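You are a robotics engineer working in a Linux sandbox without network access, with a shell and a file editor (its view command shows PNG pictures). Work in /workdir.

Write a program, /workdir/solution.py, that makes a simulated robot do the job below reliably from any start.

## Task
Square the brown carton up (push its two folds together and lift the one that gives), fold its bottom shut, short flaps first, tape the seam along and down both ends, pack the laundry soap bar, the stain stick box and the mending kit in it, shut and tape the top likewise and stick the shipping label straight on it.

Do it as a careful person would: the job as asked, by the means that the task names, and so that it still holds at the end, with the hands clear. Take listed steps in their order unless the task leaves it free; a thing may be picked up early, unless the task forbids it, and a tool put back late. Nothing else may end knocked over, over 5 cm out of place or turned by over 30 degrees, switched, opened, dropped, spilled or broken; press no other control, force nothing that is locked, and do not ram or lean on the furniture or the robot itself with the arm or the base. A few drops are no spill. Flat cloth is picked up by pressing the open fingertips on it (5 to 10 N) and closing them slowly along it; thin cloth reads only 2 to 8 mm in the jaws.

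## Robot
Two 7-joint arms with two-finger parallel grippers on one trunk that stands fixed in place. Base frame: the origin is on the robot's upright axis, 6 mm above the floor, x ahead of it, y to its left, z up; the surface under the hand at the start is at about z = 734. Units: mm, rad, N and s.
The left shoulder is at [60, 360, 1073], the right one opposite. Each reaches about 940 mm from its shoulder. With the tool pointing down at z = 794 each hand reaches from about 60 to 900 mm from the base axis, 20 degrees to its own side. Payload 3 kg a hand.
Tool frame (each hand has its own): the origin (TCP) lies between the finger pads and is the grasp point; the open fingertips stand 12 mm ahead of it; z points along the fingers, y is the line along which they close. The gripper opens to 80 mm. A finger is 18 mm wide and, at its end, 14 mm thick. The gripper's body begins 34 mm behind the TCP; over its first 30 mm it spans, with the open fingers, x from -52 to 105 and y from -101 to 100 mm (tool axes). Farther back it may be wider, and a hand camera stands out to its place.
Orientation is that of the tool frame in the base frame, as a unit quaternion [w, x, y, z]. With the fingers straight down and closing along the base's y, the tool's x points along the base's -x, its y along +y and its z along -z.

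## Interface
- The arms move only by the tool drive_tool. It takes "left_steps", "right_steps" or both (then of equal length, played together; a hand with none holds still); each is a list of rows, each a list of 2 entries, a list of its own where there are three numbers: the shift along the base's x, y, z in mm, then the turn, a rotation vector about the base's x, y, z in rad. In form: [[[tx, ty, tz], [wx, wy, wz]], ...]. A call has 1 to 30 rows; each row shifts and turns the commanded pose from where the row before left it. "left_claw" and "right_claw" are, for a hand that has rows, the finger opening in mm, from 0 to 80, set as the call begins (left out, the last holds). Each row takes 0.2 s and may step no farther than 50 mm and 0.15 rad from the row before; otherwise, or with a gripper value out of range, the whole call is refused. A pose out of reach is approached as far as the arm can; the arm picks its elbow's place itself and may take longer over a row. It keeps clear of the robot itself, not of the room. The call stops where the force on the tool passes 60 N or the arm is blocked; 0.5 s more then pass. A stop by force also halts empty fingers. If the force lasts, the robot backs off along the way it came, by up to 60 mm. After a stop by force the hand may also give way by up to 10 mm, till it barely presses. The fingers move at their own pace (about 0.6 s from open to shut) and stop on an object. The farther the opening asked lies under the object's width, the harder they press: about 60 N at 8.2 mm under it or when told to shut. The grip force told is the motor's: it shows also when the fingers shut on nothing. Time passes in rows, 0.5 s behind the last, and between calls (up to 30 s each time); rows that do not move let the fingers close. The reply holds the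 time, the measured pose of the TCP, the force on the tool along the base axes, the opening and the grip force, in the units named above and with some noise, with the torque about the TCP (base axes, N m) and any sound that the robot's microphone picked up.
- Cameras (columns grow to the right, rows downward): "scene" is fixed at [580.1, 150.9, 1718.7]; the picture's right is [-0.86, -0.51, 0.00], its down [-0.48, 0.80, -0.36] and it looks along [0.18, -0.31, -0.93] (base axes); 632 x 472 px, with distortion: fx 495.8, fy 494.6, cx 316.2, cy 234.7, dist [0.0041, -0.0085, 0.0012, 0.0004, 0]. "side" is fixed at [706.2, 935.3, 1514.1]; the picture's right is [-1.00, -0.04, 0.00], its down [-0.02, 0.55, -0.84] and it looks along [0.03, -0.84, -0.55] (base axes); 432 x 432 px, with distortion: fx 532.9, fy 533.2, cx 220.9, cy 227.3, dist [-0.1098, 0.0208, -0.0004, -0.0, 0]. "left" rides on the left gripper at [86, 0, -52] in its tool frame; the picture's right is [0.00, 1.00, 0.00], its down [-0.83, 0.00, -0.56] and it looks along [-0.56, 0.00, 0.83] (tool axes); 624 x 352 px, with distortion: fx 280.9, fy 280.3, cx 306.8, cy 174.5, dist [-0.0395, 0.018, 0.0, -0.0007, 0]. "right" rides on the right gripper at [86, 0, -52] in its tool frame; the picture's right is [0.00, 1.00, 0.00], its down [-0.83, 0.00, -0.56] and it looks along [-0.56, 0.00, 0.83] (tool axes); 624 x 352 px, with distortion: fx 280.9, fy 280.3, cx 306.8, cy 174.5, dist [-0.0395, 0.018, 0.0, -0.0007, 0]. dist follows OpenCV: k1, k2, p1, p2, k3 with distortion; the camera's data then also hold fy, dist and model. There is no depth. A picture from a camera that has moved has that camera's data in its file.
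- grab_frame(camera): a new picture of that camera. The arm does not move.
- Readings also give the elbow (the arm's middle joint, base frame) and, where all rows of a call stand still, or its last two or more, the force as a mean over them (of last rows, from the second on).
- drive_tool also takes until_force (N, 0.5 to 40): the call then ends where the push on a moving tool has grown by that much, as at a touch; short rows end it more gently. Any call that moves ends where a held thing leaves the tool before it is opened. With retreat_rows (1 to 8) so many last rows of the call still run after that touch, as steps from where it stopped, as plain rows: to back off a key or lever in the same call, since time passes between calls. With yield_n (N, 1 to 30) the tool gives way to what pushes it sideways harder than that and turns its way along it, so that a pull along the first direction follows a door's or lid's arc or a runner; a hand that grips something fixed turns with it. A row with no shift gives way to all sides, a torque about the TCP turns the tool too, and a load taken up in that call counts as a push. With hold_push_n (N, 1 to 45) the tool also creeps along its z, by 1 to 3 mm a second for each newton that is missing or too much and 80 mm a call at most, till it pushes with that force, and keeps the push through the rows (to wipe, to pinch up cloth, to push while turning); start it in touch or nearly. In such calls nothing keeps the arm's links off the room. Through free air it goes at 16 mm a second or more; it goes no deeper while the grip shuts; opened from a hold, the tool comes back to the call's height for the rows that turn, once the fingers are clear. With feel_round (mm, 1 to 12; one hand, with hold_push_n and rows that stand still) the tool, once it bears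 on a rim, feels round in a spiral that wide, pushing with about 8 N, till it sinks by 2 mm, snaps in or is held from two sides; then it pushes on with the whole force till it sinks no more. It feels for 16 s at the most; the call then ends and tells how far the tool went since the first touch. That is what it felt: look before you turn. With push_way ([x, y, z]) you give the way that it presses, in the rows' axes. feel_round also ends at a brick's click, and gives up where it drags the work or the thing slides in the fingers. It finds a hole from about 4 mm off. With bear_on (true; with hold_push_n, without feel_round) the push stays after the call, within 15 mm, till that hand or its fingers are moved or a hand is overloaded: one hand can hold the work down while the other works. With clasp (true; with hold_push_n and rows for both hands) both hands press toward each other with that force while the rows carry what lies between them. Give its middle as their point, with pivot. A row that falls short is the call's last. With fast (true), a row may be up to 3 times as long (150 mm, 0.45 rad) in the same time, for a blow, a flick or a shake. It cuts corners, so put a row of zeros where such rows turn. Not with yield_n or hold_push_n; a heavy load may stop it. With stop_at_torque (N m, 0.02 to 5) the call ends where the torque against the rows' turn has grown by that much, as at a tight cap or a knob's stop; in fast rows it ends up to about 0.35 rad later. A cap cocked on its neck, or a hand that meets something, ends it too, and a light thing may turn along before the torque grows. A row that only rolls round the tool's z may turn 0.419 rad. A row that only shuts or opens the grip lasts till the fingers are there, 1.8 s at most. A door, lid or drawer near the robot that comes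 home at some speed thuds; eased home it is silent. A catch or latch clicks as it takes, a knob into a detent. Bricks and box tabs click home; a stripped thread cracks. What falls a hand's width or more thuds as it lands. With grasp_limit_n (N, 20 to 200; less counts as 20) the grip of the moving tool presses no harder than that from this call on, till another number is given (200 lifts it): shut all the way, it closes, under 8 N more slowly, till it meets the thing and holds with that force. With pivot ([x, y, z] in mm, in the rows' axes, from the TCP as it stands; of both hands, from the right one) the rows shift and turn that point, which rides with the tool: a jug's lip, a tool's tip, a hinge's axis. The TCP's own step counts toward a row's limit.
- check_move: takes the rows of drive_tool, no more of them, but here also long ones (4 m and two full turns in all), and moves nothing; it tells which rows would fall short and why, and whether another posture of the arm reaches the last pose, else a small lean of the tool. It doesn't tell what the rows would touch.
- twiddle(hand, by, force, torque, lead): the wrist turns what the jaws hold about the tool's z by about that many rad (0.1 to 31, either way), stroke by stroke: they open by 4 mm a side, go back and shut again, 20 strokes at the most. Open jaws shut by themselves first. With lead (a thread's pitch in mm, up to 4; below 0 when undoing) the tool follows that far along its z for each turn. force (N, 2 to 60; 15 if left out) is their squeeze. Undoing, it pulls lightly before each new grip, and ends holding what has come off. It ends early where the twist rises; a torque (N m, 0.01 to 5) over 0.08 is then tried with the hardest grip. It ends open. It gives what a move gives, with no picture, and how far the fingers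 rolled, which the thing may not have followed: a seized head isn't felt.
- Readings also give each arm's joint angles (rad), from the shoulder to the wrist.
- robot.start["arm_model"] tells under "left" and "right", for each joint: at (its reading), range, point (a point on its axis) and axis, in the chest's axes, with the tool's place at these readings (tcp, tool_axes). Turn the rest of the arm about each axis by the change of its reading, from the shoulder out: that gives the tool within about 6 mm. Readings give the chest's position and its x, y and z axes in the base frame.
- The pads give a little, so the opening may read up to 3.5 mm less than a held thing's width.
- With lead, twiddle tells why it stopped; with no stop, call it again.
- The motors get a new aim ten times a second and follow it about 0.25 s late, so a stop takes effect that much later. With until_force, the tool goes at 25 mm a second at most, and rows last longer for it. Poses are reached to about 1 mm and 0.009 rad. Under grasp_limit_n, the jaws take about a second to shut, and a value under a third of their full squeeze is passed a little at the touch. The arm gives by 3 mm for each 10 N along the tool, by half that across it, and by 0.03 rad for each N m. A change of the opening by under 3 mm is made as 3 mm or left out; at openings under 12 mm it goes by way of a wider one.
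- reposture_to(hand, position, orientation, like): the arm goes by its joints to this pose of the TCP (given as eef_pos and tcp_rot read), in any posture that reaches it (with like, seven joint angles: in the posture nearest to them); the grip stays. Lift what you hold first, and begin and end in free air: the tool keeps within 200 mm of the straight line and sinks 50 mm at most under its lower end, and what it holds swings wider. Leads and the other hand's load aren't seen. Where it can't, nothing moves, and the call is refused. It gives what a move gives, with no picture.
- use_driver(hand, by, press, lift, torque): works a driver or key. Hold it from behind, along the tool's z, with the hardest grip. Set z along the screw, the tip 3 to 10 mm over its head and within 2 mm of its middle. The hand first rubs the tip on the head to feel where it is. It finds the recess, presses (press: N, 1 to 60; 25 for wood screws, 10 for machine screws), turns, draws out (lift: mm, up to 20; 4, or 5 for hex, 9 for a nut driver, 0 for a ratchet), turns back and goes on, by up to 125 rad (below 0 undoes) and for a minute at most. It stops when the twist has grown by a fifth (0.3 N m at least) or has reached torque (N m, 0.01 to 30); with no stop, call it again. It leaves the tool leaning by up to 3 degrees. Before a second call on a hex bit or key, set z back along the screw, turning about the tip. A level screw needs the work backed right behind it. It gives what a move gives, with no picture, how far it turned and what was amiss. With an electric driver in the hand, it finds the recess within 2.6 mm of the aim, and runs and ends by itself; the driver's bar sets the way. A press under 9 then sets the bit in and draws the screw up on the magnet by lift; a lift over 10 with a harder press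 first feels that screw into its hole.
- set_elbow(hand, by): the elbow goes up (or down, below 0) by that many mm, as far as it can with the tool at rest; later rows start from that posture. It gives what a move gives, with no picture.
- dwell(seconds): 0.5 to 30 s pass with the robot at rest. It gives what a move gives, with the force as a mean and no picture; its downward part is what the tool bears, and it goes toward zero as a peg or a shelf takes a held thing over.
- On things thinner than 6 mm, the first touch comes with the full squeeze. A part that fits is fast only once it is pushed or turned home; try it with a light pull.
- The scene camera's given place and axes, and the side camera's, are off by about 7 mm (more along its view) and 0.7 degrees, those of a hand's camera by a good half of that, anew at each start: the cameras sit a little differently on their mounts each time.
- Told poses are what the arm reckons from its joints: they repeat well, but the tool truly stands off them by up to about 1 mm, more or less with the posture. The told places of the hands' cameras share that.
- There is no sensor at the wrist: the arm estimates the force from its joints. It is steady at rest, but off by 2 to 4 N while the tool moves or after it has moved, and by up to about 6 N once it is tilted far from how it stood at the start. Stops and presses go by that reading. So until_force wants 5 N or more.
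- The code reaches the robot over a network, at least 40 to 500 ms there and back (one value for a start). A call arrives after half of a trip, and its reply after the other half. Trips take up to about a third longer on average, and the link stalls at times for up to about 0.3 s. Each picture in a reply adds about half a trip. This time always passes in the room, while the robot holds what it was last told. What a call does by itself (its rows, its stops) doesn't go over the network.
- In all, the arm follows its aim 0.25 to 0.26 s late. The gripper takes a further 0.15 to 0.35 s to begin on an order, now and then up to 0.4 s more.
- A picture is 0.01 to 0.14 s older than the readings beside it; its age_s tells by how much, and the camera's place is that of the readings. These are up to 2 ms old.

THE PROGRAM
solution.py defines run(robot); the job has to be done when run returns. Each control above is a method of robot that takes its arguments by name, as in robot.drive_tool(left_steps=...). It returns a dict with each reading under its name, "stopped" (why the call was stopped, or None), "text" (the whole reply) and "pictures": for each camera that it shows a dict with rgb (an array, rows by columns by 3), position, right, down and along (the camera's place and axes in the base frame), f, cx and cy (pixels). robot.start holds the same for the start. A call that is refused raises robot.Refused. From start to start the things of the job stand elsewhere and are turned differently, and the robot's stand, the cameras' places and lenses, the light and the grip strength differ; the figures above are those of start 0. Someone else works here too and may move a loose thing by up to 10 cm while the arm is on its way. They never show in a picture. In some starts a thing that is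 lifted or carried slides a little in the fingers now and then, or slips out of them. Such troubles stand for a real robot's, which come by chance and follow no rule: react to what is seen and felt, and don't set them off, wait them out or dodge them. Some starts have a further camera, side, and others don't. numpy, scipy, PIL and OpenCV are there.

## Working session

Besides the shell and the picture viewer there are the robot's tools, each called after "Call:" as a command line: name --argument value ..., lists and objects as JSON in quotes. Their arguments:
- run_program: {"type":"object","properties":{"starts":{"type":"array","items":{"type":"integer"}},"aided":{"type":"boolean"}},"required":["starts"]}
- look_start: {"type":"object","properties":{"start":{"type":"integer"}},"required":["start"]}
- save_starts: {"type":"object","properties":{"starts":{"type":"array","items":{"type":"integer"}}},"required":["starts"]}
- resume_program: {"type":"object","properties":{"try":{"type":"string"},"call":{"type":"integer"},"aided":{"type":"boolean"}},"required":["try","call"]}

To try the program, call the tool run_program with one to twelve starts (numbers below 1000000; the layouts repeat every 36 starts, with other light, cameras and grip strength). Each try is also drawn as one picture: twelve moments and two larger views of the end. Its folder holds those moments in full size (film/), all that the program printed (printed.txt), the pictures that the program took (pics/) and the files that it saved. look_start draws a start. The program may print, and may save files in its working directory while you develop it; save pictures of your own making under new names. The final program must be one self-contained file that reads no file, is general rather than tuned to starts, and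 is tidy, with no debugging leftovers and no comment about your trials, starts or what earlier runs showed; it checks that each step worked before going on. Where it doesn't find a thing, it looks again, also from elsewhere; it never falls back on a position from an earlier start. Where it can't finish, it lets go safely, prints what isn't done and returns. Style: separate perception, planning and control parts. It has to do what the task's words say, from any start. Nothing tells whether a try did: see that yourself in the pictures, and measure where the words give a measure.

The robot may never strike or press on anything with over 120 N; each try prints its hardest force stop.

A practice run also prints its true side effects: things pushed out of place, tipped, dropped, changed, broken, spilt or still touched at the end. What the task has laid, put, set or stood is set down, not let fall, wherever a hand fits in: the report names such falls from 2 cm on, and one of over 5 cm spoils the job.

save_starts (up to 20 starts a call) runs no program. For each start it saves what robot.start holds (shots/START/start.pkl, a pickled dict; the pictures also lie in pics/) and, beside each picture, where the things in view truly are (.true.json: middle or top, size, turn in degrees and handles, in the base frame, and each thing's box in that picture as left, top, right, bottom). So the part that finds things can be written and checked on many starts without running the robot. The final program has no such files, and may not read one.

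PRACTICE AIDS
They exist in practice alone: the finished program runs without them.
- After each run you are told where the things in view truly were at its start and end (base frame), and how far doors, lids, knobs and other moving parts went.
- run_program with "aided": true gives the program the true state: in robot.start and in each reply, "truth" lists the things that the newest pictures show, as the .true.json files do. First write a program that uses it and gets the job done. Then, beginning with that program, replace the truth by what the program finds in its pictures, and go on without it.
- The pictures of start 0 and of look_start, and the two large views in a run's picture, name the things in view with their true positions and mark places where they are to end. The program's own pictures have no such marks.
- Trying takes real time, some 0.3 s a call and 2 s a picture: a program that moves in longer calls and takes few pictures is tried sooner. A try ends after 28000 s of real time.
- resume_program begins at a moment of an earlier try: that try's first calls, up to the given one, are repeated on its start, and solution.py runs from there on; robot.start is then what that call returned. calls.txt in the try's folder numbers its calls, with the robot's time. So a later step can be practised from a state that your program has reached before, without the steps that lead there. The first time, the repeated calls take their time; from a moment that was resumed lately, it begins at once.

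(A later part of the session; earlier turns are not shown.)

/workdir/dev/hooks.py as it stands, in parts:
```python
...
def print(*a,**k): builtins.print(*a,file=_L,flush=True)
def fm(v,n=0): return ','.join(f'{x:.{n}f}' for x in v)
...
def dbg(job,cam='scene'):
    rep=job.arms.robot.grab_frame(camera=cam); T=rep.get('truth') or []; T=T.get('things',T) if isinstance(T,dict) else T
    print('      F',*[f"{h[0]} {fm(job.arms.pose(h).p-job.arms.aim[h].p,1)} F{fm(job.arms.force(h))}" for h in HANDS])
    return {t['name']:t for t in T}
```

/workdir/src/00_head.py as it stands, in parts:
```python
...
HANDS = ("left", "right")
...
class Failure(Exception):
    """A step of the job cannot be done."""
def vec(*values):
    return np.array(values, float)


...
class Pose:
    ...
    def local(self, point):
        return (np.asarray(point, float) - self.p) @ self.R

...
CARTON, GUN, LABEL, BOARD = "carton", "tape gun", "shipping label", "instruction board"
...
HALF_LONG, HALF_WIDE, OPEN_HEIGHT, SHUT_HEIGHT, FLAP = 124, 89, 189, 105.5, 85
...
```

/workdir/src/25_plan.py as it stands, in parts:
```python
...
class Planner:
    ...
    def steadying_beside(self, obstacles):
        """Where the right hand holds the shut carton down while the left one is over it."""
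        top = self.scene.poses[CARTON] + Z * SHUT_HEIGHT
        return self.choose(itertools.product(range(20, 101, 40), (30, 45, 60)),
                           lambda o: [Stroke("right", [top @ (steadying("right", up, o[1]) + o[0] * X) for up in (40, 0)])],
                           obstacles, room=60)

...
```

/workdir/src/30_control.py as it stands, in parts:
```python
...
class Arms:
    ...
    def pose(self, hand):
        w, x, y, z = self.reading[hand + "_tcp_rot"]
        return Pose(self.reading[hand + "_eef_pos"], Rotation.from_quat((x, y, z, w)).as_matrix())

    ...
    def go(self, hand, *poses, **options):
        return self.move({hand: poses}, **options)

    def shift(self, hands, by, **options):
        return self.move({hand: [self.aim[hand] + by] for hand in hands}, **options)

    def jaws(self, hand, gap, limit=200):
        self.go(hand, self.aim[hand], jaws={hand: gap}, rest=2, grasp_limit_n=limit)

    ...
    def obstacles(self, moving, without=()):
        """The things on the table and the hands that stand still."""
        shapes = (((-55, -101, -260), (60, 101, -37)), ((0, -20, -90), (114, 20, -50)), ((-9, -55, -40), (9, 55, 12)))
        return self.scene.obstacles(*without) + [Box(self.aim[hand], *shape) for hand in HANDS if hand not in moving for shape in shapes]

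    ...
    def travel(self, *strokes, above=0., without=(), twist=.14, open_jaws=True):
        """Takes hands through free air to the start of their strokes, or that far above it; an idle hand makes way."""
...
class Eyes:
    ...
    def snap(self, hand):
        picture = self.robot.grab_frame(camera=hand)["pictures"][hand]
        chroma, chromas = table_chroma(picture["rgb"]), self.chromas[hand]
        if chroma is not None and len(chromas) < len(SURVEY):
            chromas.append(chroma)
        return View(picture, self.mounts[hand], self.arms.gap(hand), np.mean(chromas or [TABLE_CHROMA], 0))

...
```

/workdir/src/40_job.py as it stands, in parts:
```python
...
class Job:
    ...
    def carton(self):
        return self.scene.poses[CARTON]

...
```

View /tmp/m.png

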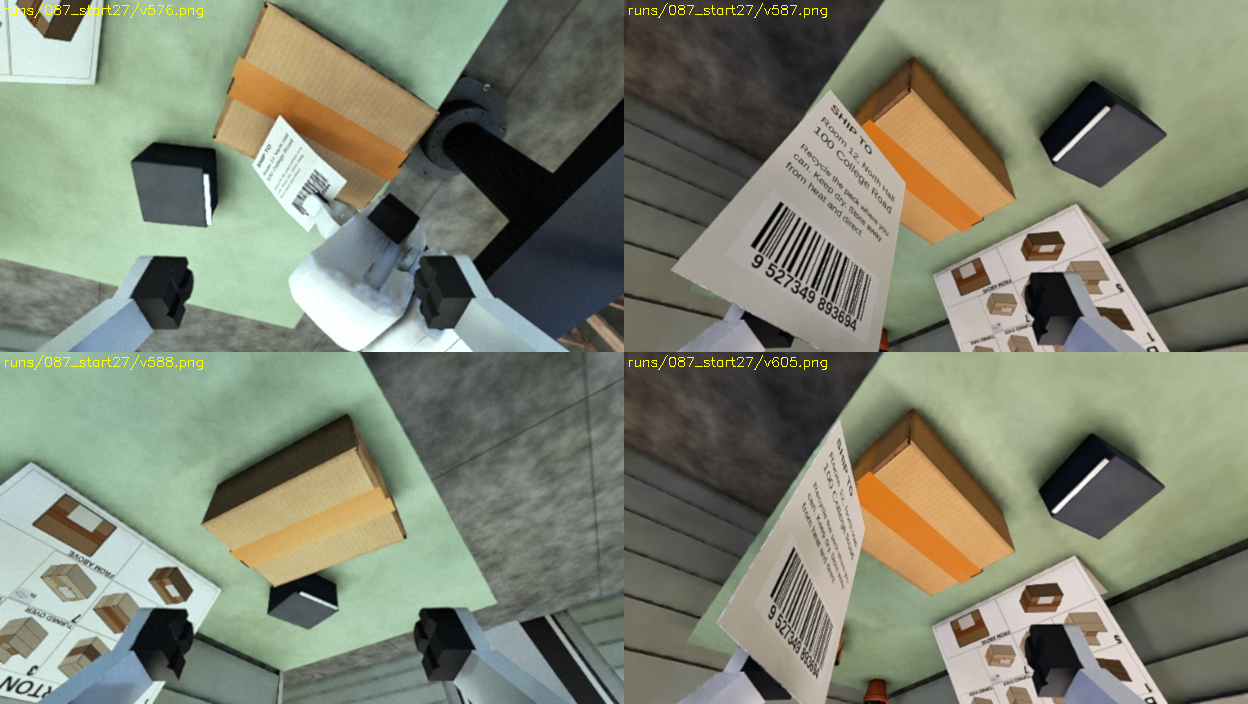

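```bash
cd /workdir && cat build; cat dev/hooks.py | head -150; sed -n 85,95p src/20_poses.py; sed -n 15,19p src/20_poses.py; sed -n 199,202p src/20_poses.py
```

```text
#!/usr/bin/env python3
"""build [final] [last=N] [from=RUNPREFIX:STEP] [extra=file]"""
import sys,glob,pickle
a=dict(x.split('=') if '=' in x else (x,1) for x in sys.argv[1:])
s=''.join(open(f).read() for f in sorted(glob.glob('/workdir/src/*.py')))
if 'final' not in a:
    R=None
    if 'from' in a:
        r,k=a['from'].split(':'); d=glob.glob(f'/workdir/runs/{r}')+glob.glob(f'/workdir/runs/{r}*'); R=pickle.load(open(f'{d[0]}/state{k}.pkl','rb')); print('resume',d[0].split('/')[-1],'call',R['call'])
    s+=f"\n\narray=np.array\nRESUME={R!r}\nLAST={a.get('last',99)}\nWHY=0\nTRACE={open('/workdir/dev/trace.txt').read().split()!r}\n"
    s+=f"WATCH={a.get('watch')!r}\n"
    if 'extra' in a: s+=open(a['extra']).read()
    s+=open('/workdir/dev/hooks.py').read()
compile(s,'solution.py','exec'); open('/workdir/solution.py','w').write(s)


# ======== DEV ONLY ========
import re, builtins, pickle, sys, time, traceback, base64, zlib
np.set_printoptions(legacy="1.25",precision=2, suppress=True, linewidth=170)
_L=open('log.txt','w')
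def print(*a,**k): builtins.print(*a,file=_L,flush=True)
def fm(v,n=0): return ','.join(f'{x:.{n}f}' for x in v)
def ps(p): return 'None' if p is None else f'{p.p[0]:.1f},{p.p[1]:.1f},{np.degrees(p.yaw):.1f}'
def _where():
    f=sys._getframe(2); names=[]
    while f and f.f_code.co_name!='run':
        if f.f_code.co_name not in ('move','go','shift','<lambda>','<listcomp>','call','wrapped'): names.append(f.f_code.co_name)
        f=f.f_back
    return '<'.join(names[:2])
def _truth(T):
    o=[]; a={}
    for t in T:
        n=t['name']
        if 'now' in t and n.startswith('brown'): a[''.join(w[0] for w in n.split()[2:4])]=t['now']
        elif not n.startswith('brown carton '): o.append(f"{n.split()[:2][-1][:5]}:{fm(t['centre'])}/{t['yaw']:.0f}"+(f"/t{t['tilt']:.0f}" if t.get('tilt',0)>2 else ''))
    return ' '.join(o)+' '+' '.join(f'{k}={a[k]:.0f}' for k in sorted(a,key=lambda k:k[1:]+k[0]) if abs(a[k])>1.5)
class Spy:
    def __init__(s,robot,n): s.r=robot; s.n=n; s.start=robot.start; s.Refused=robot.Refused; s.job=None; s.t=0
    def __getattr__(s,name):
        def call(**k):
            w=_where()
            try: rep=getattr(s.r,name)(**k)
            except s.Refused as e: s.n+=1; print(f'[{s.n}] {w} {name} REFUSED',str(e)[:200]); raise
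            s.n+=1
            if name=='grab_frame':
                p=rep['pictures'][k['camera']]; T=rep.get('truth') or []; T=T.get('things',T) if isinstance(T,dict) else T
                cv2.imwrite(f'v{s.n:03d}.png',p['rgb'][:,:,::-1]); h=k['camera']
                pickle.dump(dict({a:b for a,b in p.items() if a!='rgb'},truth=T,hand=h,where=w,gap=s.job.arms.gap(h) if h in HANDS else 0,state=_state(s.job)),open(f'v{s.n:03d}.pkl','wb'))
                print(f'[{s.n}] {w} PIC {h}',_truth(T)); return rep
            hs=[h for h in HANDS if h+'_steps' in k or k.get('hand')==h] or HANDS; s.t=rep['time']
            extra=[l for l in rep['text'].split('\n') if l and not l.startswith(('left_','right_','time','chest','stops so','hardest')) and 'joints allow' not in l]
            print(f"[{s.n}] {rep['time']:.0f}s {w}",name[:6] if name!='drive_tool' else '',*[f"|{h[0]} {fm(rep[h+'_eef_pos'])} F{fm(rep[h+'_force'])} g{rep[h+'_finger_gap']:.1f}"+(f"/{rep[h+'_grasp_force']:.1f}" if rep[h+'_grasp_force']>.4 else '')+(' q'+fm(rep[h+'_joint angles'],1)) for h in hs],*[e[:150] for e in extra])
            if globals().get('WATCH') and re.search(WATCH,w):
                T=s.r.grab_frame(camera='scene').get('truth') or []; s.n+=1; print('      T',_truth(T.get('things',T) if isinstance(T,dict) else T))
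            return rep
        return call
def _state(job):
    P=lambda p: None if p is None else (p.p.tolist(),p.R.tolist())
    sc=job.scene
    return dict(table=float(sc.table),top=None if sc.top is None else sc.top.tolist(),poses={n:P(p) for n,p in sc.poses.items()},shape=[[list(map(float,v)) for v in b] for b in sc.shapes[CARTON]],
                mounts={h:m.tolist() for h,m in job.eyes.mounts.items()},chroma={h:np.mean(m,0).tolist() for h,m in job.eyes.chromas.items() if m},aim={h:P(p) for h,p in job.arms.aim.items()},home=P(job.gun_home),packer=job.packer)
def _restore(job,d):
    P=lambda p: None if p is None else Pose(p[0],np.array(p[1]))
    sc=job.scene; sc.table=d['table']; sc.top=np.float32(d['top']); sc.poses={n:P(p) for n,p in d['poses'].items()}; sc.shapes[CARTON]=[tuple(map(np.array,b)) for b in d['shape']]
    for h in HANDS: job.eyes.mounts[h][:]=d['mounts'][h]; job.eyes.chromas[h]=[np.array(d['chroma'][h])]*3; job.arms.aim[h]=P(d['aim'][h])
    job.gun_home=P(d['home']); job.packer=d['packer']
def _show(x):
    if isinstance(x,Pose): return ps(x)
    if isinstance(x,Plan): return _show(x.option)
    if isinstance(x,(tuple,list)): return '('+' '.join(map(_show,x[:6]))+')'
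    if isinstance(x,float): return f'{x:.2f}'
    return str(x)
def _trace(owner,name):
    f=owner[name] if isinstance(owner,dict) else getattr(owner,name)
    def wrapped(*a,**k):
        t=time.process_time(); r=f(*a,**k); t=time.process_time()-t
        print('    ',name,*[x for x in a if isinstance(x,str)],'->',_show(r),f'{t:.0f}s' if t>2 else ''); return r
    owner.__setitem__(name,wrapped) if isinstance(owner,dict) else setattr(owner,name,wrapped)
for _n in TRACE:
    if _n in globals(): _trace(globals(),_n)
    else:
        for _c in (Planner,Job,Eyes):
            if hasattr(_c,_n): _trace(_c,_n)
def run(robot):
    spy=Spy(robot,RESUME['call'] if RESUME else 0)
    if RESUME: spy.start=dict(RESUME['start'],**robot.start)
    job=spy.job=Job(spy); steps=job.steps(); first=0; t0=time.time(); msg='ALL DONE'
    if RESUME: _restore(job,RESUME); first=RESUME['step']
    try:
        for k in range(first,min(len(steps),LAST+1)+1):
            pickle.dump(dict(_state(job),call=spy.n,step=k,start={'arm_model':spy.start['arm_model']}),open(f'state{k}.pkl','wb'))
            if k>=len(steps) or k>LAST: break
            print(f'=== STEP {k} {steps[k][0]} call {spy.n} real {time.time()-t0:.0f}s cpu {time.process_time():.0f}s'); steps[k][1]()
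        if LAST>=len(steps)-1: job.withdraw()
    except Exception as e:
        msg=f'FAILED step {k} call {spy.n}: {type(e).__name__} {str(e)[:150]}'; print(msg); print(''.join(traceback.format_exc().splitlines(True)[-12:]))
        print('AIM',{h:(job.arms.aim[h].p,job.arms.joints(h)) for h in HANDS})
    builtins.print(msg,f'sim {spy.t:.0f}s real {time.time()-t0:.0f}s')
_init=Failure.__init__
def _finit(self,*a): _init(self,*a); print('  !!',type(self).__name__,str(a[0])[:90] if a else '')
Failure.__init__=_finit
_cu=close_up
def close_up(name,pose,view,lifted):
    s,f=_cu(name,pose,view,lifted); d=pose.inverse()@s; print('     close_up',name[:5],'L' if lifted else '',fm(d.p),fm(np.degrees(rotvec(d.R))),f'{f:.2f}'); return s,f
_nic=seen_in_carton
def seen_in_carton(*a):
    g=_nic(*a); print('     seen_in_carton',a[0][:5],len(g),(g[:,0].min(),g[:,0].max()) if len(g) else ''); return g
def dbg(job,cam='scene'):
    rep=job.arms.robot.grab_frame(camera=cam); T=rep.get('truth') or []; T=T.get('things',T) if isinstance(T,dict) else T
    print('      F',*[f"{h[0]} {fm(job.arms.pose(h).p-job.arms.aim[h].p,1)} F{fm(job.arms.force(h))}" for h in HANDS])
    return {t['name']:t for t in T}
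def straddling(z):
    """The open hand with a finger on each long flap, near the seam's near end."""
    return tip(vec(-85, 0, z), vec(sin(12), 0, -cos(12)), -X)


def steadying(hand, z, lean=14):
    """The open hand on the long flap of its own side, leaning out of the seam's way."""
    side = SIDE[hand]
    return tip(vec(-20, side * 73, z - 2 + 9 * sin(lean)), vec(0, -side * sin(lean), -cos(lean)), side * Y)


def tip(point, z, x):
    """The tool's pose with the middle between its fingertips at that point."""
    return Pose(point - FINGERTIP * unit(z), axes(z, x))


def pressing(point, yaw, slant=0 * X):
    return tip(point, slant - Z, -vec(cos(yaw), sin(yaw), 0))
```

```bash
cd /workdir && cat > dev/x7.py <<'EOF'

def _lab(job,tag):
    T=dbg(job); c=job.carton
    for n,t in T.items():
        if 'label' in n and 'feeder' not in n: print('    LAB',tag,n,fm(c.local(vec(*t['centre']))-Z*SHUT_HEIGHT,1),{k:v for k,v in t.items() if k not in('name','centre','box','size')})
def lay_label(self, way):
    arms = self.arms
    for i,w in enumerate(way):
        arms.go("left", w, step=4, rest=2); _lab(self,f'w{i}')
    self.eyes.snap("right")
    holding = self.planner.steadying_beside(arms.obstacles(["right"], [CARTON]))
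    arms.travel(*holding.strokes)
    arms.shift(["right"], -48 * Z, step=6, rest=2); _lab(self,'held')
    arms.jaws("left", 14); _lab(self,'open')
    for i in range(3):
        arms.shift(["left"], -8.3 * way[-1].R[:, 2], step=4); _lab(self,'back')
    arms.shift(["left"], self.carton.R @ vec(-25, 0, 20), step=5); _lab(self,'away')
    arms.shift(HANDS, 50 * Z, step=15); _lab(self,'up')
    raise Failure('end')
Job.lay_label=lay_label
EOF
./build from=087_start27:11 extra=dev/x7.py
```

```text
resume 087_start27 call 561
```

Call:
resume_program --try "087_start27" --call 561 --aided true

```text
start 27: the program ran to its end; ended at 1454 s after 46 calls; force stops 0; side effects: none; picture: runs/088_start27/film.png
truly, at the start (base frame, mm): brown carton middle [697.0, -184.0, 743.0], turned -102.0 degrees; laundry soap bar middle [598.0, 45.0, 758.0], turned -77.0 degrees; brown carton inside top [654.0, -174.0, 830.0], turned -102.0 degrees; stain stick box middle [773.0, -9.0, 759.0], turned 173.0 degrees; mending kit middle [715.0, 87.0, 755.0], turned -87.0 degrees; shipping label middle [846.0, 103.0, 817.0], turned -77.0 degrees; brown carton back bottom flap middle [569.0, -329.0, 753.0], turned to 0.0 degrees (shut 90.0, open 0.0); brown carton right bottom flap middle [565.0, -365.0, 746.0], turned to -0.0 degrees (shut 90.0, open 0.0); brown carton front bottom flap middle [606.0, -164.0, 743.0], turned to 0.0 degrees (shut 90.0, open 0.0); brown carton left bottom flap middle [617.0, -130.0, 750.0], turned to 0.0 degrees (shut 90.0, open 0.0); brown carton back wall middle [661.0, -350.0, 753.0], turned to 178.0 degrees (shut 90.0, open 0.0); brown carton right wall middle [653.0, -384.0, 746.0], turned to 2.0 degrees (shut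 90.0, open 0.0); label feeder middle [871.0, 109.0, 779.0], turned -77.0 degrees; brown carton left wall middle [705.0, -150.0, 750.0], turned to 2.0 degrees (shut 90.0, open 0.0)
truly, at the end (base frame, mm): brown carton middle [705.0, -9.0, 794.0], turned -10.0 degrees; laundry soap bar middle [714.0, -115.0, 764.0], turned 81.0 degrees; brown carton inside top [690.0, -94.0, 749.0], turned -10.0 degrees; stain stick box middle [666.0, -123.0, 765.0], turned -99.0 degrees; mending kit middle [683.0, -134.0, 797.0], turned 82.0 degrees; shipping label middle [700.0, -51.0, 846.0], turned -99.0 degrees; brown carton right top flap middle [770.0, -110.0, 839.0], turned to 91.9 degrees (shut 90.0, open 0.0); brown carton back top flap middle [688.0, -138.0, 844.0], turned to 90.2 degrees (shut 90.0, open 0.0); brown carton back wall middle [681.0, -181.0, 794.0], turned to 92.1 degrees (shut 90.0, open 0.0); brown carton left top flap middle [616.0, -80.0, 839.0], turned to 91.9 degrees (shut 90.0, open 0.0); brown carton front top flap middle [697.0, -51.0, 844.0], turned to 90.2 degrees (shut 90.0, open 0.0); brown carton right wall middle [813.0, -115.0, 794.0], turned to 87.9 degrees (shut 90.0, open 0.0); brown carton right bottom flap middle [770.0, -109.0, 747.0], turned to 89.7 degrees (shut 90.0, open 0.0); brown carton back bottom flap middle [688.0, -138.0, 743.0], turned to 90.0 degrees (shut 90.0, open 0.0); brown carton left wall middle [573.0, -74.0, 794.0], turned to 87.9 degrees (shut 90.0, open 0.0); brown carton front bottom flap middle [697.0, -51.0, 743.0], turned to 90.0 degrees (shut 90.0, open 0.0)
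truly, parts that move: brown carton back bottom flap turns from 90 (shut) to 0 (open) degrees: 0 at the start, -0.6 to 90.3 on the way, 90 at the end; brown carton right bottom flap turns from 90 (shut) to 0 (open) degrees: -0 at the start, -0 to 151.7 on the way, 89.7 at the end; brown carton front bottom flap turns from 90 (shut) to 0 (open) degrees: 0 at the start, -0.1 to 90.3 on the way, 90 at the end; brown carton left bottom flap turns from 90 (shut) to 0 (open) degrees: 0 at the start, 0 to 151.1 on the way, 89.7 at the end; brown carton back wall turns from 90 (shut) to 0 (open) degrees: 178 at the start, 45 to 178 on the way, 92.1 at the end; brown carton right wall turns from 90 (shut) to 0 (open) degrees: 2 at the start, 2 to 135 on the way, 87.9 at the end; brown carton left wall turns from 90 (shut) to 0 (open) degrees: 2 at the start, 2 to 135 on the way, 87.9 at the end; brown carton right top flap turns from 90 (shut) to 0 (open) degrees: -0 at the start, -0 to 153 on the way, 91.9 at the end
FAILED step 11 call 607: Failure end sim 1454s real 149s
```

```bash
cd /workdir && grep "LAB\|held_label\|lay_label  " runs/088_start27/log.txt | sed 's/ q[-0-9.,]*//' | cut -c1-170
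```

```text
     held_label -> 0.2,-0.6,-1.9 
    LAB w0 shipping label 14.7,44.5,64.8 {'yaw': -98.0, 'tilt': 47, 'foot_top_z': [872.0, 952.0]}
    LAB w1 shipping label 15.7,44.6,37.8 {'yaw': -98.0, 'tilt': 46, 'foot_top_z': [846.0, 925.0]}
    LAB w2 shipping label 9.8,43.6,33.8 {'yaw': -98.0, 'tilt': 39, 'foot_top_z': [846.0, 917.0]}
    LAB w3 shipping label 7.8,43.3,29.8 {'yaw': -98.0, 'tilt': 32, 'foot_top_z': [846.0, 908.0]}
    LAB w4 shipping label 6.7,44.1,24.8 {'yaw': -98.0, 'tilt': 25, 'foot_top_z': [846.0, 898.0]}
    LAB w5 shipping label 6.7,44.1,19.8 {'yaw': -98.0, 'tilt': 13, 'foot_top_z': [846.0, 889.0]}
    LAB w6 shipping label 7.6,44.3,15.8 {'yaw': -99.0, 'tilt': 1, 'foot_top_z': [846.0, 881.0]}
[593] 1438s travel<lay_label  |r 760,-188,900 F1,2,2 g80.1
    LAB held shipping label 6.8,43.1,15.8 {'yaw': -99.0, 'tilt': 1, 'foot_top_z': [846.0, 881.0]}
[596] 1443s jaws<lay_label  |l 666,-45,875 F-1,-2,-1 g14.4
    LAB open shipping label 4.7,43.8,14.8 {'yaw': -99.0, 'tilt': 2, 'foot_top_z': [846.0, 878.0]}
    LAB back shipping label 2.7,43.4,17.8 {'yaw': -99.0, 'tilt': 21, 'foot_top_z': [846.0, 884.0]}
    LAB back shipping label 2.7,43.4,17.8 {'yaw': -99.0, 'tilt': 21, 'foot_top_z': [846.0, 884.0]}
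    LAB back shipping label -2.4,43.6,-1.2 {'yaw': -99.0, 'tilt': 0, 'foot_top_z': [846.0, 847.0]}
    LAB away shipping label -2.4,43.6,-1.2 {'yaw': -99.0, 'tilt': 0, 'foot_top_z': [846.0, 847.0]}
    LAB up shipping label -2.4,43.6,-1.2 {'yaw': -99.0, 'tilt': 0, 'foot_top_z': [846.0, 847.0]}
```

```bash
cd /workdir && cat > dev/x7.py <<'EOF'

def _lab(job,tag):
    T=dbg(job); c=job.carton
    for n,t in T.items():
        if 'label' in n and 'feeder' not in n: print('    LAB',tag,n,fm(c.local(vec(*t['centre']))-Z*SHUT_HEIGHT,1),{k:v for k,v in t.items() if k not in('name','centre','box')})
def stick_label(self):
    arms = self.arms
    arms.aim={h:arms.pose(h) for h in HANDS}
    _lab(self,'held'); self.eyes.snap('left'); self.eyes.snap('right')
    R=arms.pose('left').R
    arms.jaws("left", 14); _lab(self,'open')
    for i in range(3):
        arms.shift(["left"], -8.3 * R[:, 2], step=4); _lab(self,'back');  self.eyes.snap('left')
    arms.shift(["left"], self.carton.R @ vec(-25, 0, 20), step=5); _lab(self,'away')
    arms.shift(HANDS, 50 * Z, step=15); _lab(self,'up')
    raise Failure('end')
Job.stick_label=stick_label
EOF
./build from=087_start27:11 extra=dev/x7.py
```

```text
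resume 087_start27 call 561
```

Call:
resume_program --try "087_start27" --call 580 --aided true

```text
start 27: the program ran to its end; ended at 1447 s after 18 calls; force stops 0; side effects: none; picture: runs/089_start27/film.png
truly, at the start (base frame, mm): brown carton middle [697.0, -184.0, 743.0], turned -102.0 degrees; laundry soap bar middle [598.0, 45.0, 758.0], turned -77.0 degrees; brown carton inside top [654.0, -174.0, 830.0], turned -102.0 degrees; stain stick box middle [773.0, -9.0, 759.0], turned 173.0 degrees; mending kit middle [715.0, 87.0, 755.0], turned -87.0 degrees; shipping label middle [846.0, 103.0, 817.0], turned -77.0 degrees; brown carton back bottom flap middle [569.0, -329.0, 753.0], turned to 0.0 degrees (shut 90.0, open 0.0); brown carton right bottom flap middle [565.0, -365.0, 746.0], turned to -0.0 degrees (shut 90.0, open 0.0); brown carton front bottom flap middle [606.0, -164.0, 743.0], turned to 0.0 degrees (shut 90.0, open 0.0); brown carton left bottom flap middle [617.0, -130.0, 750.0], turned to 0.0 degrees (shut 90.0, open 0.0); brown carton back wall middle [661.0, -350.0, 753.0], turned to 178.0 degrees (shut 90.0, open 0.0); brown carton right wall middle [653.0, -384.0, 746.0], turned to 2.0 degrees (shut 90.0, open 0.0); label feeder middle [871.0, 109.0, 779.0], turned -77.0 degrees; brown carton left wall middle [705.0, -150.0, 750.0], turned to 2.0 degrees (shut 90.0, open 0.0)
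truly, at the end (base frame, mm): brown carton middle [705.0, -9.0, 794.0], turned -10.0 degrees; shipping label middle [700.0, -53.0, 846.0], turned -99.0 degrees; brown carton back top flap middle [688.0, -139.0, 844.0], turned to 90.2 degrees (shut 90.0, open 0.0); brown carton right top flap middle [770.0, -110.0, 839.0], turned to 91.9 degrees (shut 90.0, open 0.0); brown carton back wall middle [681.0, -181.0, 794.0], turned to 92.1 degrees (shut 90.0, open 0.0); brown carton left top flap middle [616.0, -80.0, 839.0], turned to 91.9 degrees (shut 90.0, open 0.0); brown carton front top flap middle [698.0, -52.0, 844.0], turned to 90.2 degrees (shut 90.0, open 0.0); brown carton right wall middle [813.0, -116.0, 794.0], turned to 87.9 degrees (shut 90.0, open 0.0); brown carton left wall middle [573.0, -74.0, 794.0], turned to 87.9 degrees (shut 90.0, open 0.0); label feeder middle [871.0, 109.0, 779.0], turned -77.0 degrees; leaflet middle [1107.0, -226.0, 874.0], turned -96.0 degrees
truly, parts that move: brown carton back bottom flap turns from 90 (shut) to 0 (open) degrees: 0 at the start, 0 to 0 on the way, 0 at the end; brown carton right bottom flap turns from 90 (shut) to 0 (open) degrees: -0 at the start, -0 to -0 on the way, -0 at the end; brown carton front bottom flap turns from 90 (shut) to 0 (open) degrees: 0 at the start, 0 to 90 on the way, 90 at the end; brown carton left bottom flap turns from 90 (shut) to 0 (open) degrees: 0 at the start, 0 to 0 on the way, 0 at the end; brown carton back wall turns from 90 (shut) to 0 (open) degrees: 178 at the start, 92.1 to 178 on the way, 92.1 at the end; brown carton right wall turns from 90 (shut) to 0 (open) degrees: 2 at the start, 2 to 87.9 on the way, 87.9 at the end; brown carton left wall turns from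 90 (shut) to 0 (open) degrees: 2 at the start, 2 to 87.9 on the way, 87.9 at the end; brown carton right top flap turns from 90 (shut) to 0 (open) degrees: 92 at the start, 91.9 to 92 on the way, 91.9 at the end
FAILED step 11 call 579: Failure end sim 1446s real 43s
```

```bash
cd /workdir && grep "LAB\|snap" $(./last)/log.txt | sed 's/ q[-0-9.,]*//' | cut -c1-170; ./last
```

```text
    LAB held shipping label 8.0,42.3,15.8 {'size': [76.0, 114.0, 0.0], 'yaw': -99.0, 'tilt': 1, 'foot_top_z': [846.0, 881.0]}
[563] snap<stick_label PIC left carto:705,-9,794/-10/t90 label:710,-54,863/-99 feede:871,109,779/-77 leafl:1107,-226,874/-96 bt=90 ft=90 lt=92 rt=92 bw=92 lw=88 rw=88
[564] snap<stick_label PIC right carto:705,-9,794/-10/t90 label:710,-54,863/-99 feede:871,109,779/-77 leafl:1107,-226,874/-96 bt=90 ft=90 lt=92 rt=92 bw=92 lw=88 rw=88
    LAB open shipping label 4.0,41.6,14.8 {'size': [76.0, 114.0, 0.0], 'yaw': -99.0, 'tilt': 3, 'foot_top_z': [846.0, 878.0]}
    LAB back shipping label 3.1,41.5,17.8 {'size': [76.0, 114.0, 0.0], 'yaw': -99.0, 'tilt': 22, 'foot_top_z': [846.0, 883.0]}
[569] snap<stick_label PIC left carto:705,-9,794/-10/t90 label:705,-54,865/-99/t21 feede:871,109,779/-77 leafl:1107,-226,874/-96 bt=90 ft=90 lt=92 rt=92 bw=92 lw=88 rw=88
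    LAB back shipping label 3.1,41.5,16.8 {'size': [76.0, 114.0, 0.0], 'yaw': -99.0, 'tilt': 16, 'foot_top_z': [846.0, 882.0]}
[572] snap<stick_label PIC left carto:705,-9,794/-10/t90 label:705,-54,864/-99/t16 feede:871,109,779/-77 leafl:1107,-226,874/-96 bt=90 ft=90 lt=92 rt=92 bw=92 lw=88 rw=88
    LAB back shipping label 3.1,41.5,15.8 {'size': [76.0, 114.0, 0.0], 'yaw': -99.0, 'tilt': 15, 'foot_top_z': [846.0, 881.0]}
[575] snap<stick_label PIC left carto:705,-9,794/-10/t90 label:700,-53,846/-99 feede:871,109,779/-77 leafl:1107,-226,874/-96 bt=90 ft=90 lt=92 rt=92 bw=92 lw=88 rw=88
    LAB away shipping label -2.0,41.6,-1.2 {'size': [76.0, 114.0, 0.0], 'yaw': -99.0, 'tilt': 0, 'foot_top_z': [846.0, 847.0]}
    LAB up shipping label -2.0,41.6,-1.2 {'size': [76.0, 114.0, 0.0], 'yaw': -99.0, 'tilt': 0, 'foot_top_z': [846.0, 847.0]}
/workdir/runs/089_start27
```

```bash
cd /workdir && cat > dev/x7.py <<'EOF'

def _lab(job,tag):
    T=dbg(job); c=job.carton
    for n,t in T.items():
        if 'label' in n and 'feeder' not in n: print('    LAB',tag,n,fm(c.local(vec(*t['centre']))-Z*SHUT_HEIGHT,1),{k:v for k,v in t.items() if k not in('name','centre','box','size')})
def stick_label(self):
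    arms = self.arms
    arms.aim={h:arms.pose(h) for h in HANDS}
    R=arms.pose('left').R
    arms.jaws("left", 14); _lab(self,'open')
    for i in range(5):
        arms.shift(["left"], self.carton.R @ vec(-9, 0, 1.5), step=3); _lab(self,'back')
    arms.shift(["left"], self.carton.R @ vec(-10, 0, 20), step=5); _lab(self,'away')
    arms.shift(HANDS, 50 * Z, step=15); _lab(self,'up')
    raise Failure('end')
Job.stick_label=stick_label
EOF
./build from=087_start27:11 extra=dev/x7.py
```

```text
resume 087_start27 call 561
```

Call:
resume_program --try "087_start27" --call 580 --aided true

```text
start 27: the program ran to its end; ended at 1448 s after 16 calls; force stops 0; side effects: none; picture: runs/090_start27/film.png
truly, at the start (base frame, mm): brown carton middle [697.0, -184.0, 743.0], turned -102.0 degrees; laundry soap bar middle [598.0, 45.0, 758.0], turned -77.0 degrees; brown carton inside top [654.0, -174.0, 830.0], turned -102.0 degrees; stain stick box middle [773.0, -9.0, 759.0], turned 173.0 degrees; mending kit middle [715.0, 87.0, 755.0], turned -87.0 degrees; shipping label middle [846.0, 103.0, 817.0], turned -77.0 degrees; brown carton back bottom flap middle [569.0, -329.0, 753.0], turned to 0.0 degrees (shut 90.0, open 0.0); brown carton right bottom flap middle [565.0, -365.0, 746.0], turned to -0.0 degrees (shut 90.0, open 0.0); brown carton front bottom flap middle [606.0, -164.0, 743.0], turned to 0.0 degrees (shut 90.0, open 0.0); brown carton left bottom flap middle [617.0, -130.0, 750.0], turned to 0.0 degrees (shut 90.0, open 0.0); brown carton back wall middle [661.0, -350.0, 753.0], turned to 178.0 degrees (shut 90.0, open 0.0); brown carton right wall middle [653.0, -384.0, 746.0], turned to 2.0 degrees (shut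 90.0, open 0.0); label feeder middle [871.0, 109.0, 779.0], turned -77.0 degrees; brown carton left wall middle [705.0, -150.0, 750.0], turned to 2.0 degrees (shut 90.0, open 0.0)
truly, at the end (base frame, mm): brown carton middle [705.0, -9.0, 794.0], turned -10.0 degrees; shipping label middle [700.0, -53.0, 846.0], turned -99.0 degrees; brown carton back top flap middle [688.0, -139.0, 844.0], turned to 90.2 degrees (shut 90.0, open 0.0); brown carton right top flap middle [770.0, -110.0, 839.0], turned to 91.9 degrees (shut 90.0, open 0.0); brown carton back wall middle [681.0, -181.0, 794.0], turned to 92.1 degrees (shut 90.0, open 0.0); brown carton left top flap middle [616.0, -80.0, 839.0], turned to 91.9 degrees (shut 90.0, open 0.0); brown carton front top flap middle [698.0, -52.0, 844.0], turned to 90.2 degrees (shut 90.0, open 0.0); brown carton right wall middle [813.0, -116.0, 794.0], turned to 87.9 degrees (shut 90.0, open 0.0); brown carton left wall middle [573.0, -74.0, 794.0], turned to 87.9 degrees (shut 90.0, open 0.0); label feeder middle [871.0, 109.0, 779.0], turned -77.0 degrees; leaflet middle [1107.0, -226.0, 874.0], turned -96.0 degrees
truly, parts that move: brown carton back bottom flap turns from 90 (shut) to 0 (open) degrees: 0 at the start, 0 to 0 on the way, 0 at the end; brown carton right bottom flap turns from 90 (shut) to 0 (open) degrees: -0 at the start, -0 to -0 on the way, -0 at the end; brown carton front bottom flap turns from 90 (shut) to 0 (open) degrees: 0 at the start, 0 to 0 on the way, 0 at the end; brown carton left bottom flap turns from 90 (shut) to 0 (open) degrees: 0 at the start, 0 to 0 on the way, 0 at the end; brown carton back wall turns from 90 (shut) to 0 (open) degrees: 178 at the start, 92.1 to 178 on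 the way, 92.1 at the end; brown carton right wall turns from 90 (shut) to 0 (open) degrees: 2 at the start, 2 to 87.9 on the way, 87.9 at the end; brown carton left wall turns from 90 (shut) to 0 (open) degrees: 2 at the start, 2 to 87.9 on the way, 87.9 at the end; brown carton front top flap turns from 90 (shut) to 0 (open) degrees: 90.2 at the start, 90.2 to 90.2 on the way, 90.2 at the end
FAILED step 11 call 577: Failure end sim 1448s real 33s
```

```bash
cd /workdir && grep "LAB\|  F l" $(./last)/log.txt | sed 's/ q[-0-9.,]*//' | cut -c1-170; ./last
```

```text
      F l -0.3,0.1,0.4 F-2,-1,0 r 0.0,0.0,0.0 F2,0,24
    LAB open shipping label 4.0,41.6,14.8 {'yaw': -99.0, 'tilt': 3, 'foot_top_z': [846.0, 878.0]}
      F l -0.0,0.1,0.0 F-3,-2,-0 r 0.0,0.0,0.0 F2,0,24
    LAB back shipping label 0.9,42.1,13.8 {'yaw': -99.0, 'tilt': 15, 'foot_top_z': [846.0, 876.0]}
      F l -0.3,-0.1,-0.1 F-4,-0,-0 r 0.0,0.0,0.0 F2,0,24
    LAB back shipping label -0.1,41.9,8.8 {'yaw': -99.0, 'tilt': 5, 'foot_top_z': [846.0, 866.0]}
      F l 0.3,-0.0,0.1 F-3,2,0 r 0.0,0.0,0.0 F2,0,24
    LAB back shipping label -2.0,41.6,-1.2 {'yaw': -99.0, 'tilt': 0, 'foot_top_z': [846.0, 847.0]}
      F l 0.4,0.0,0.5 F-3,-0,1 r 0.0,0.0,0.0 F2,0,24
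    LAB back shipping label -2.0,41.6,-1.2 {'yaw': -99.0, 'tilt': 0, 'foot_top_z': [846.0, 847.0]}
      F l 0.2,0.5,0.5 F-3,1,1 r 0.0,0.0,0.0 F2,0,24
    LAB back shipping label -2.0,41.6,-1.2 {'yaw': -99.0, 'tilt': 0, 'foot_top_z': [846.0, 847.0]}
      F l 0.4,0.9,0.4 F-2,-1,0 r 0.0,0.0,0.0 F2,0,24
    LAB away shipping label -2.0,41.6,-1.2 {'yaw': -99.0, 'tilt': 0, 'foot_top_z': [846.0, 847.0]}
      F l 0.3,0.0,0.0 F-3,-1,1 r -1.6,-0.8,-8.9 F1,0,3
    LAB up shipping label -2.0,41.6,-1.2 {'yaw': -99.0, 'tilt': 0, 'foot_top_z': [846.0, 847.0]}
/workdir/runs/090_start27
```

```bash
cd /workdir && sed -n 429,444p src/10_vision.py && cat tools/ed.py && git status 2>/dev/null | head -3; grep -n "doubted" src/*.py
```

```text
def held_label(root, views):
    """How a held label is shifted and turned from root, where its drooping body should begin; None if unseen."""
    def model(values):
        body = root @ flat(values[0], values[1], 0, values[2]) @ Pose(0 * X, turn(Y * values[3]))
        return [Part("label", body(block((0, LABEL_WIDE), (-LABEL_WIDE / 2, LABEL_WIDE / 2), [0])))]

    found = fit(model, (0, 0, 0, .25), vec(3, 3, .1, .1), views, (14, 9, 5, 3))
    return flat(*found.values[:2], 0, found.values[2]) if filled(model(found.values), views) > 0 else None


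def laid_label(views, carton):
    """The label's pose on the shut carton, or None."""
    guesses = [(*carton(x, y, 0)[:2], carton.yaw) for x in (-30, 0, 30) for y in (-44, 0, 44)]
    return locate([LABEL_PART], guesses, views, carton.p[2] + SHUT_HEIGHT, least=.4)


import glob
def _p(f):
    g=glob.glob(f'/workdir/src/{f}*'); return g[0] if g and '/' not in f else '/workdir/'+f
def sub(f,*pairs):
    p=_p(f); s=open(p).read()
    for a,b in zip(pairs[::2],pairs[1::2]):
        assert s.count(a)==1,(f,s.count(a),a[:70]); s=s.replace(a,b)
    open(p,'w').write(s)
def cut(f,a,b,new):
    p=_p(f); s=open(p).read(); assert s.count(a)==1,(f,s.count(a),a)
    i=s.index(a); j=len(s) if b is None else s.index(b,i+len(a)); open(p,'w').write(s[:i]+new+s[j:])
src/30_control.py:234:        self.doubted = Pose(0 * X)
src/30_control.py:313:        if (fill > .3 and rows_between(seen, pose, 8, .1) < 1) or rows_between(self.doubted, pose, 3, .03) < 1:
src/30_control.py:315:        self.doubted = pose
```

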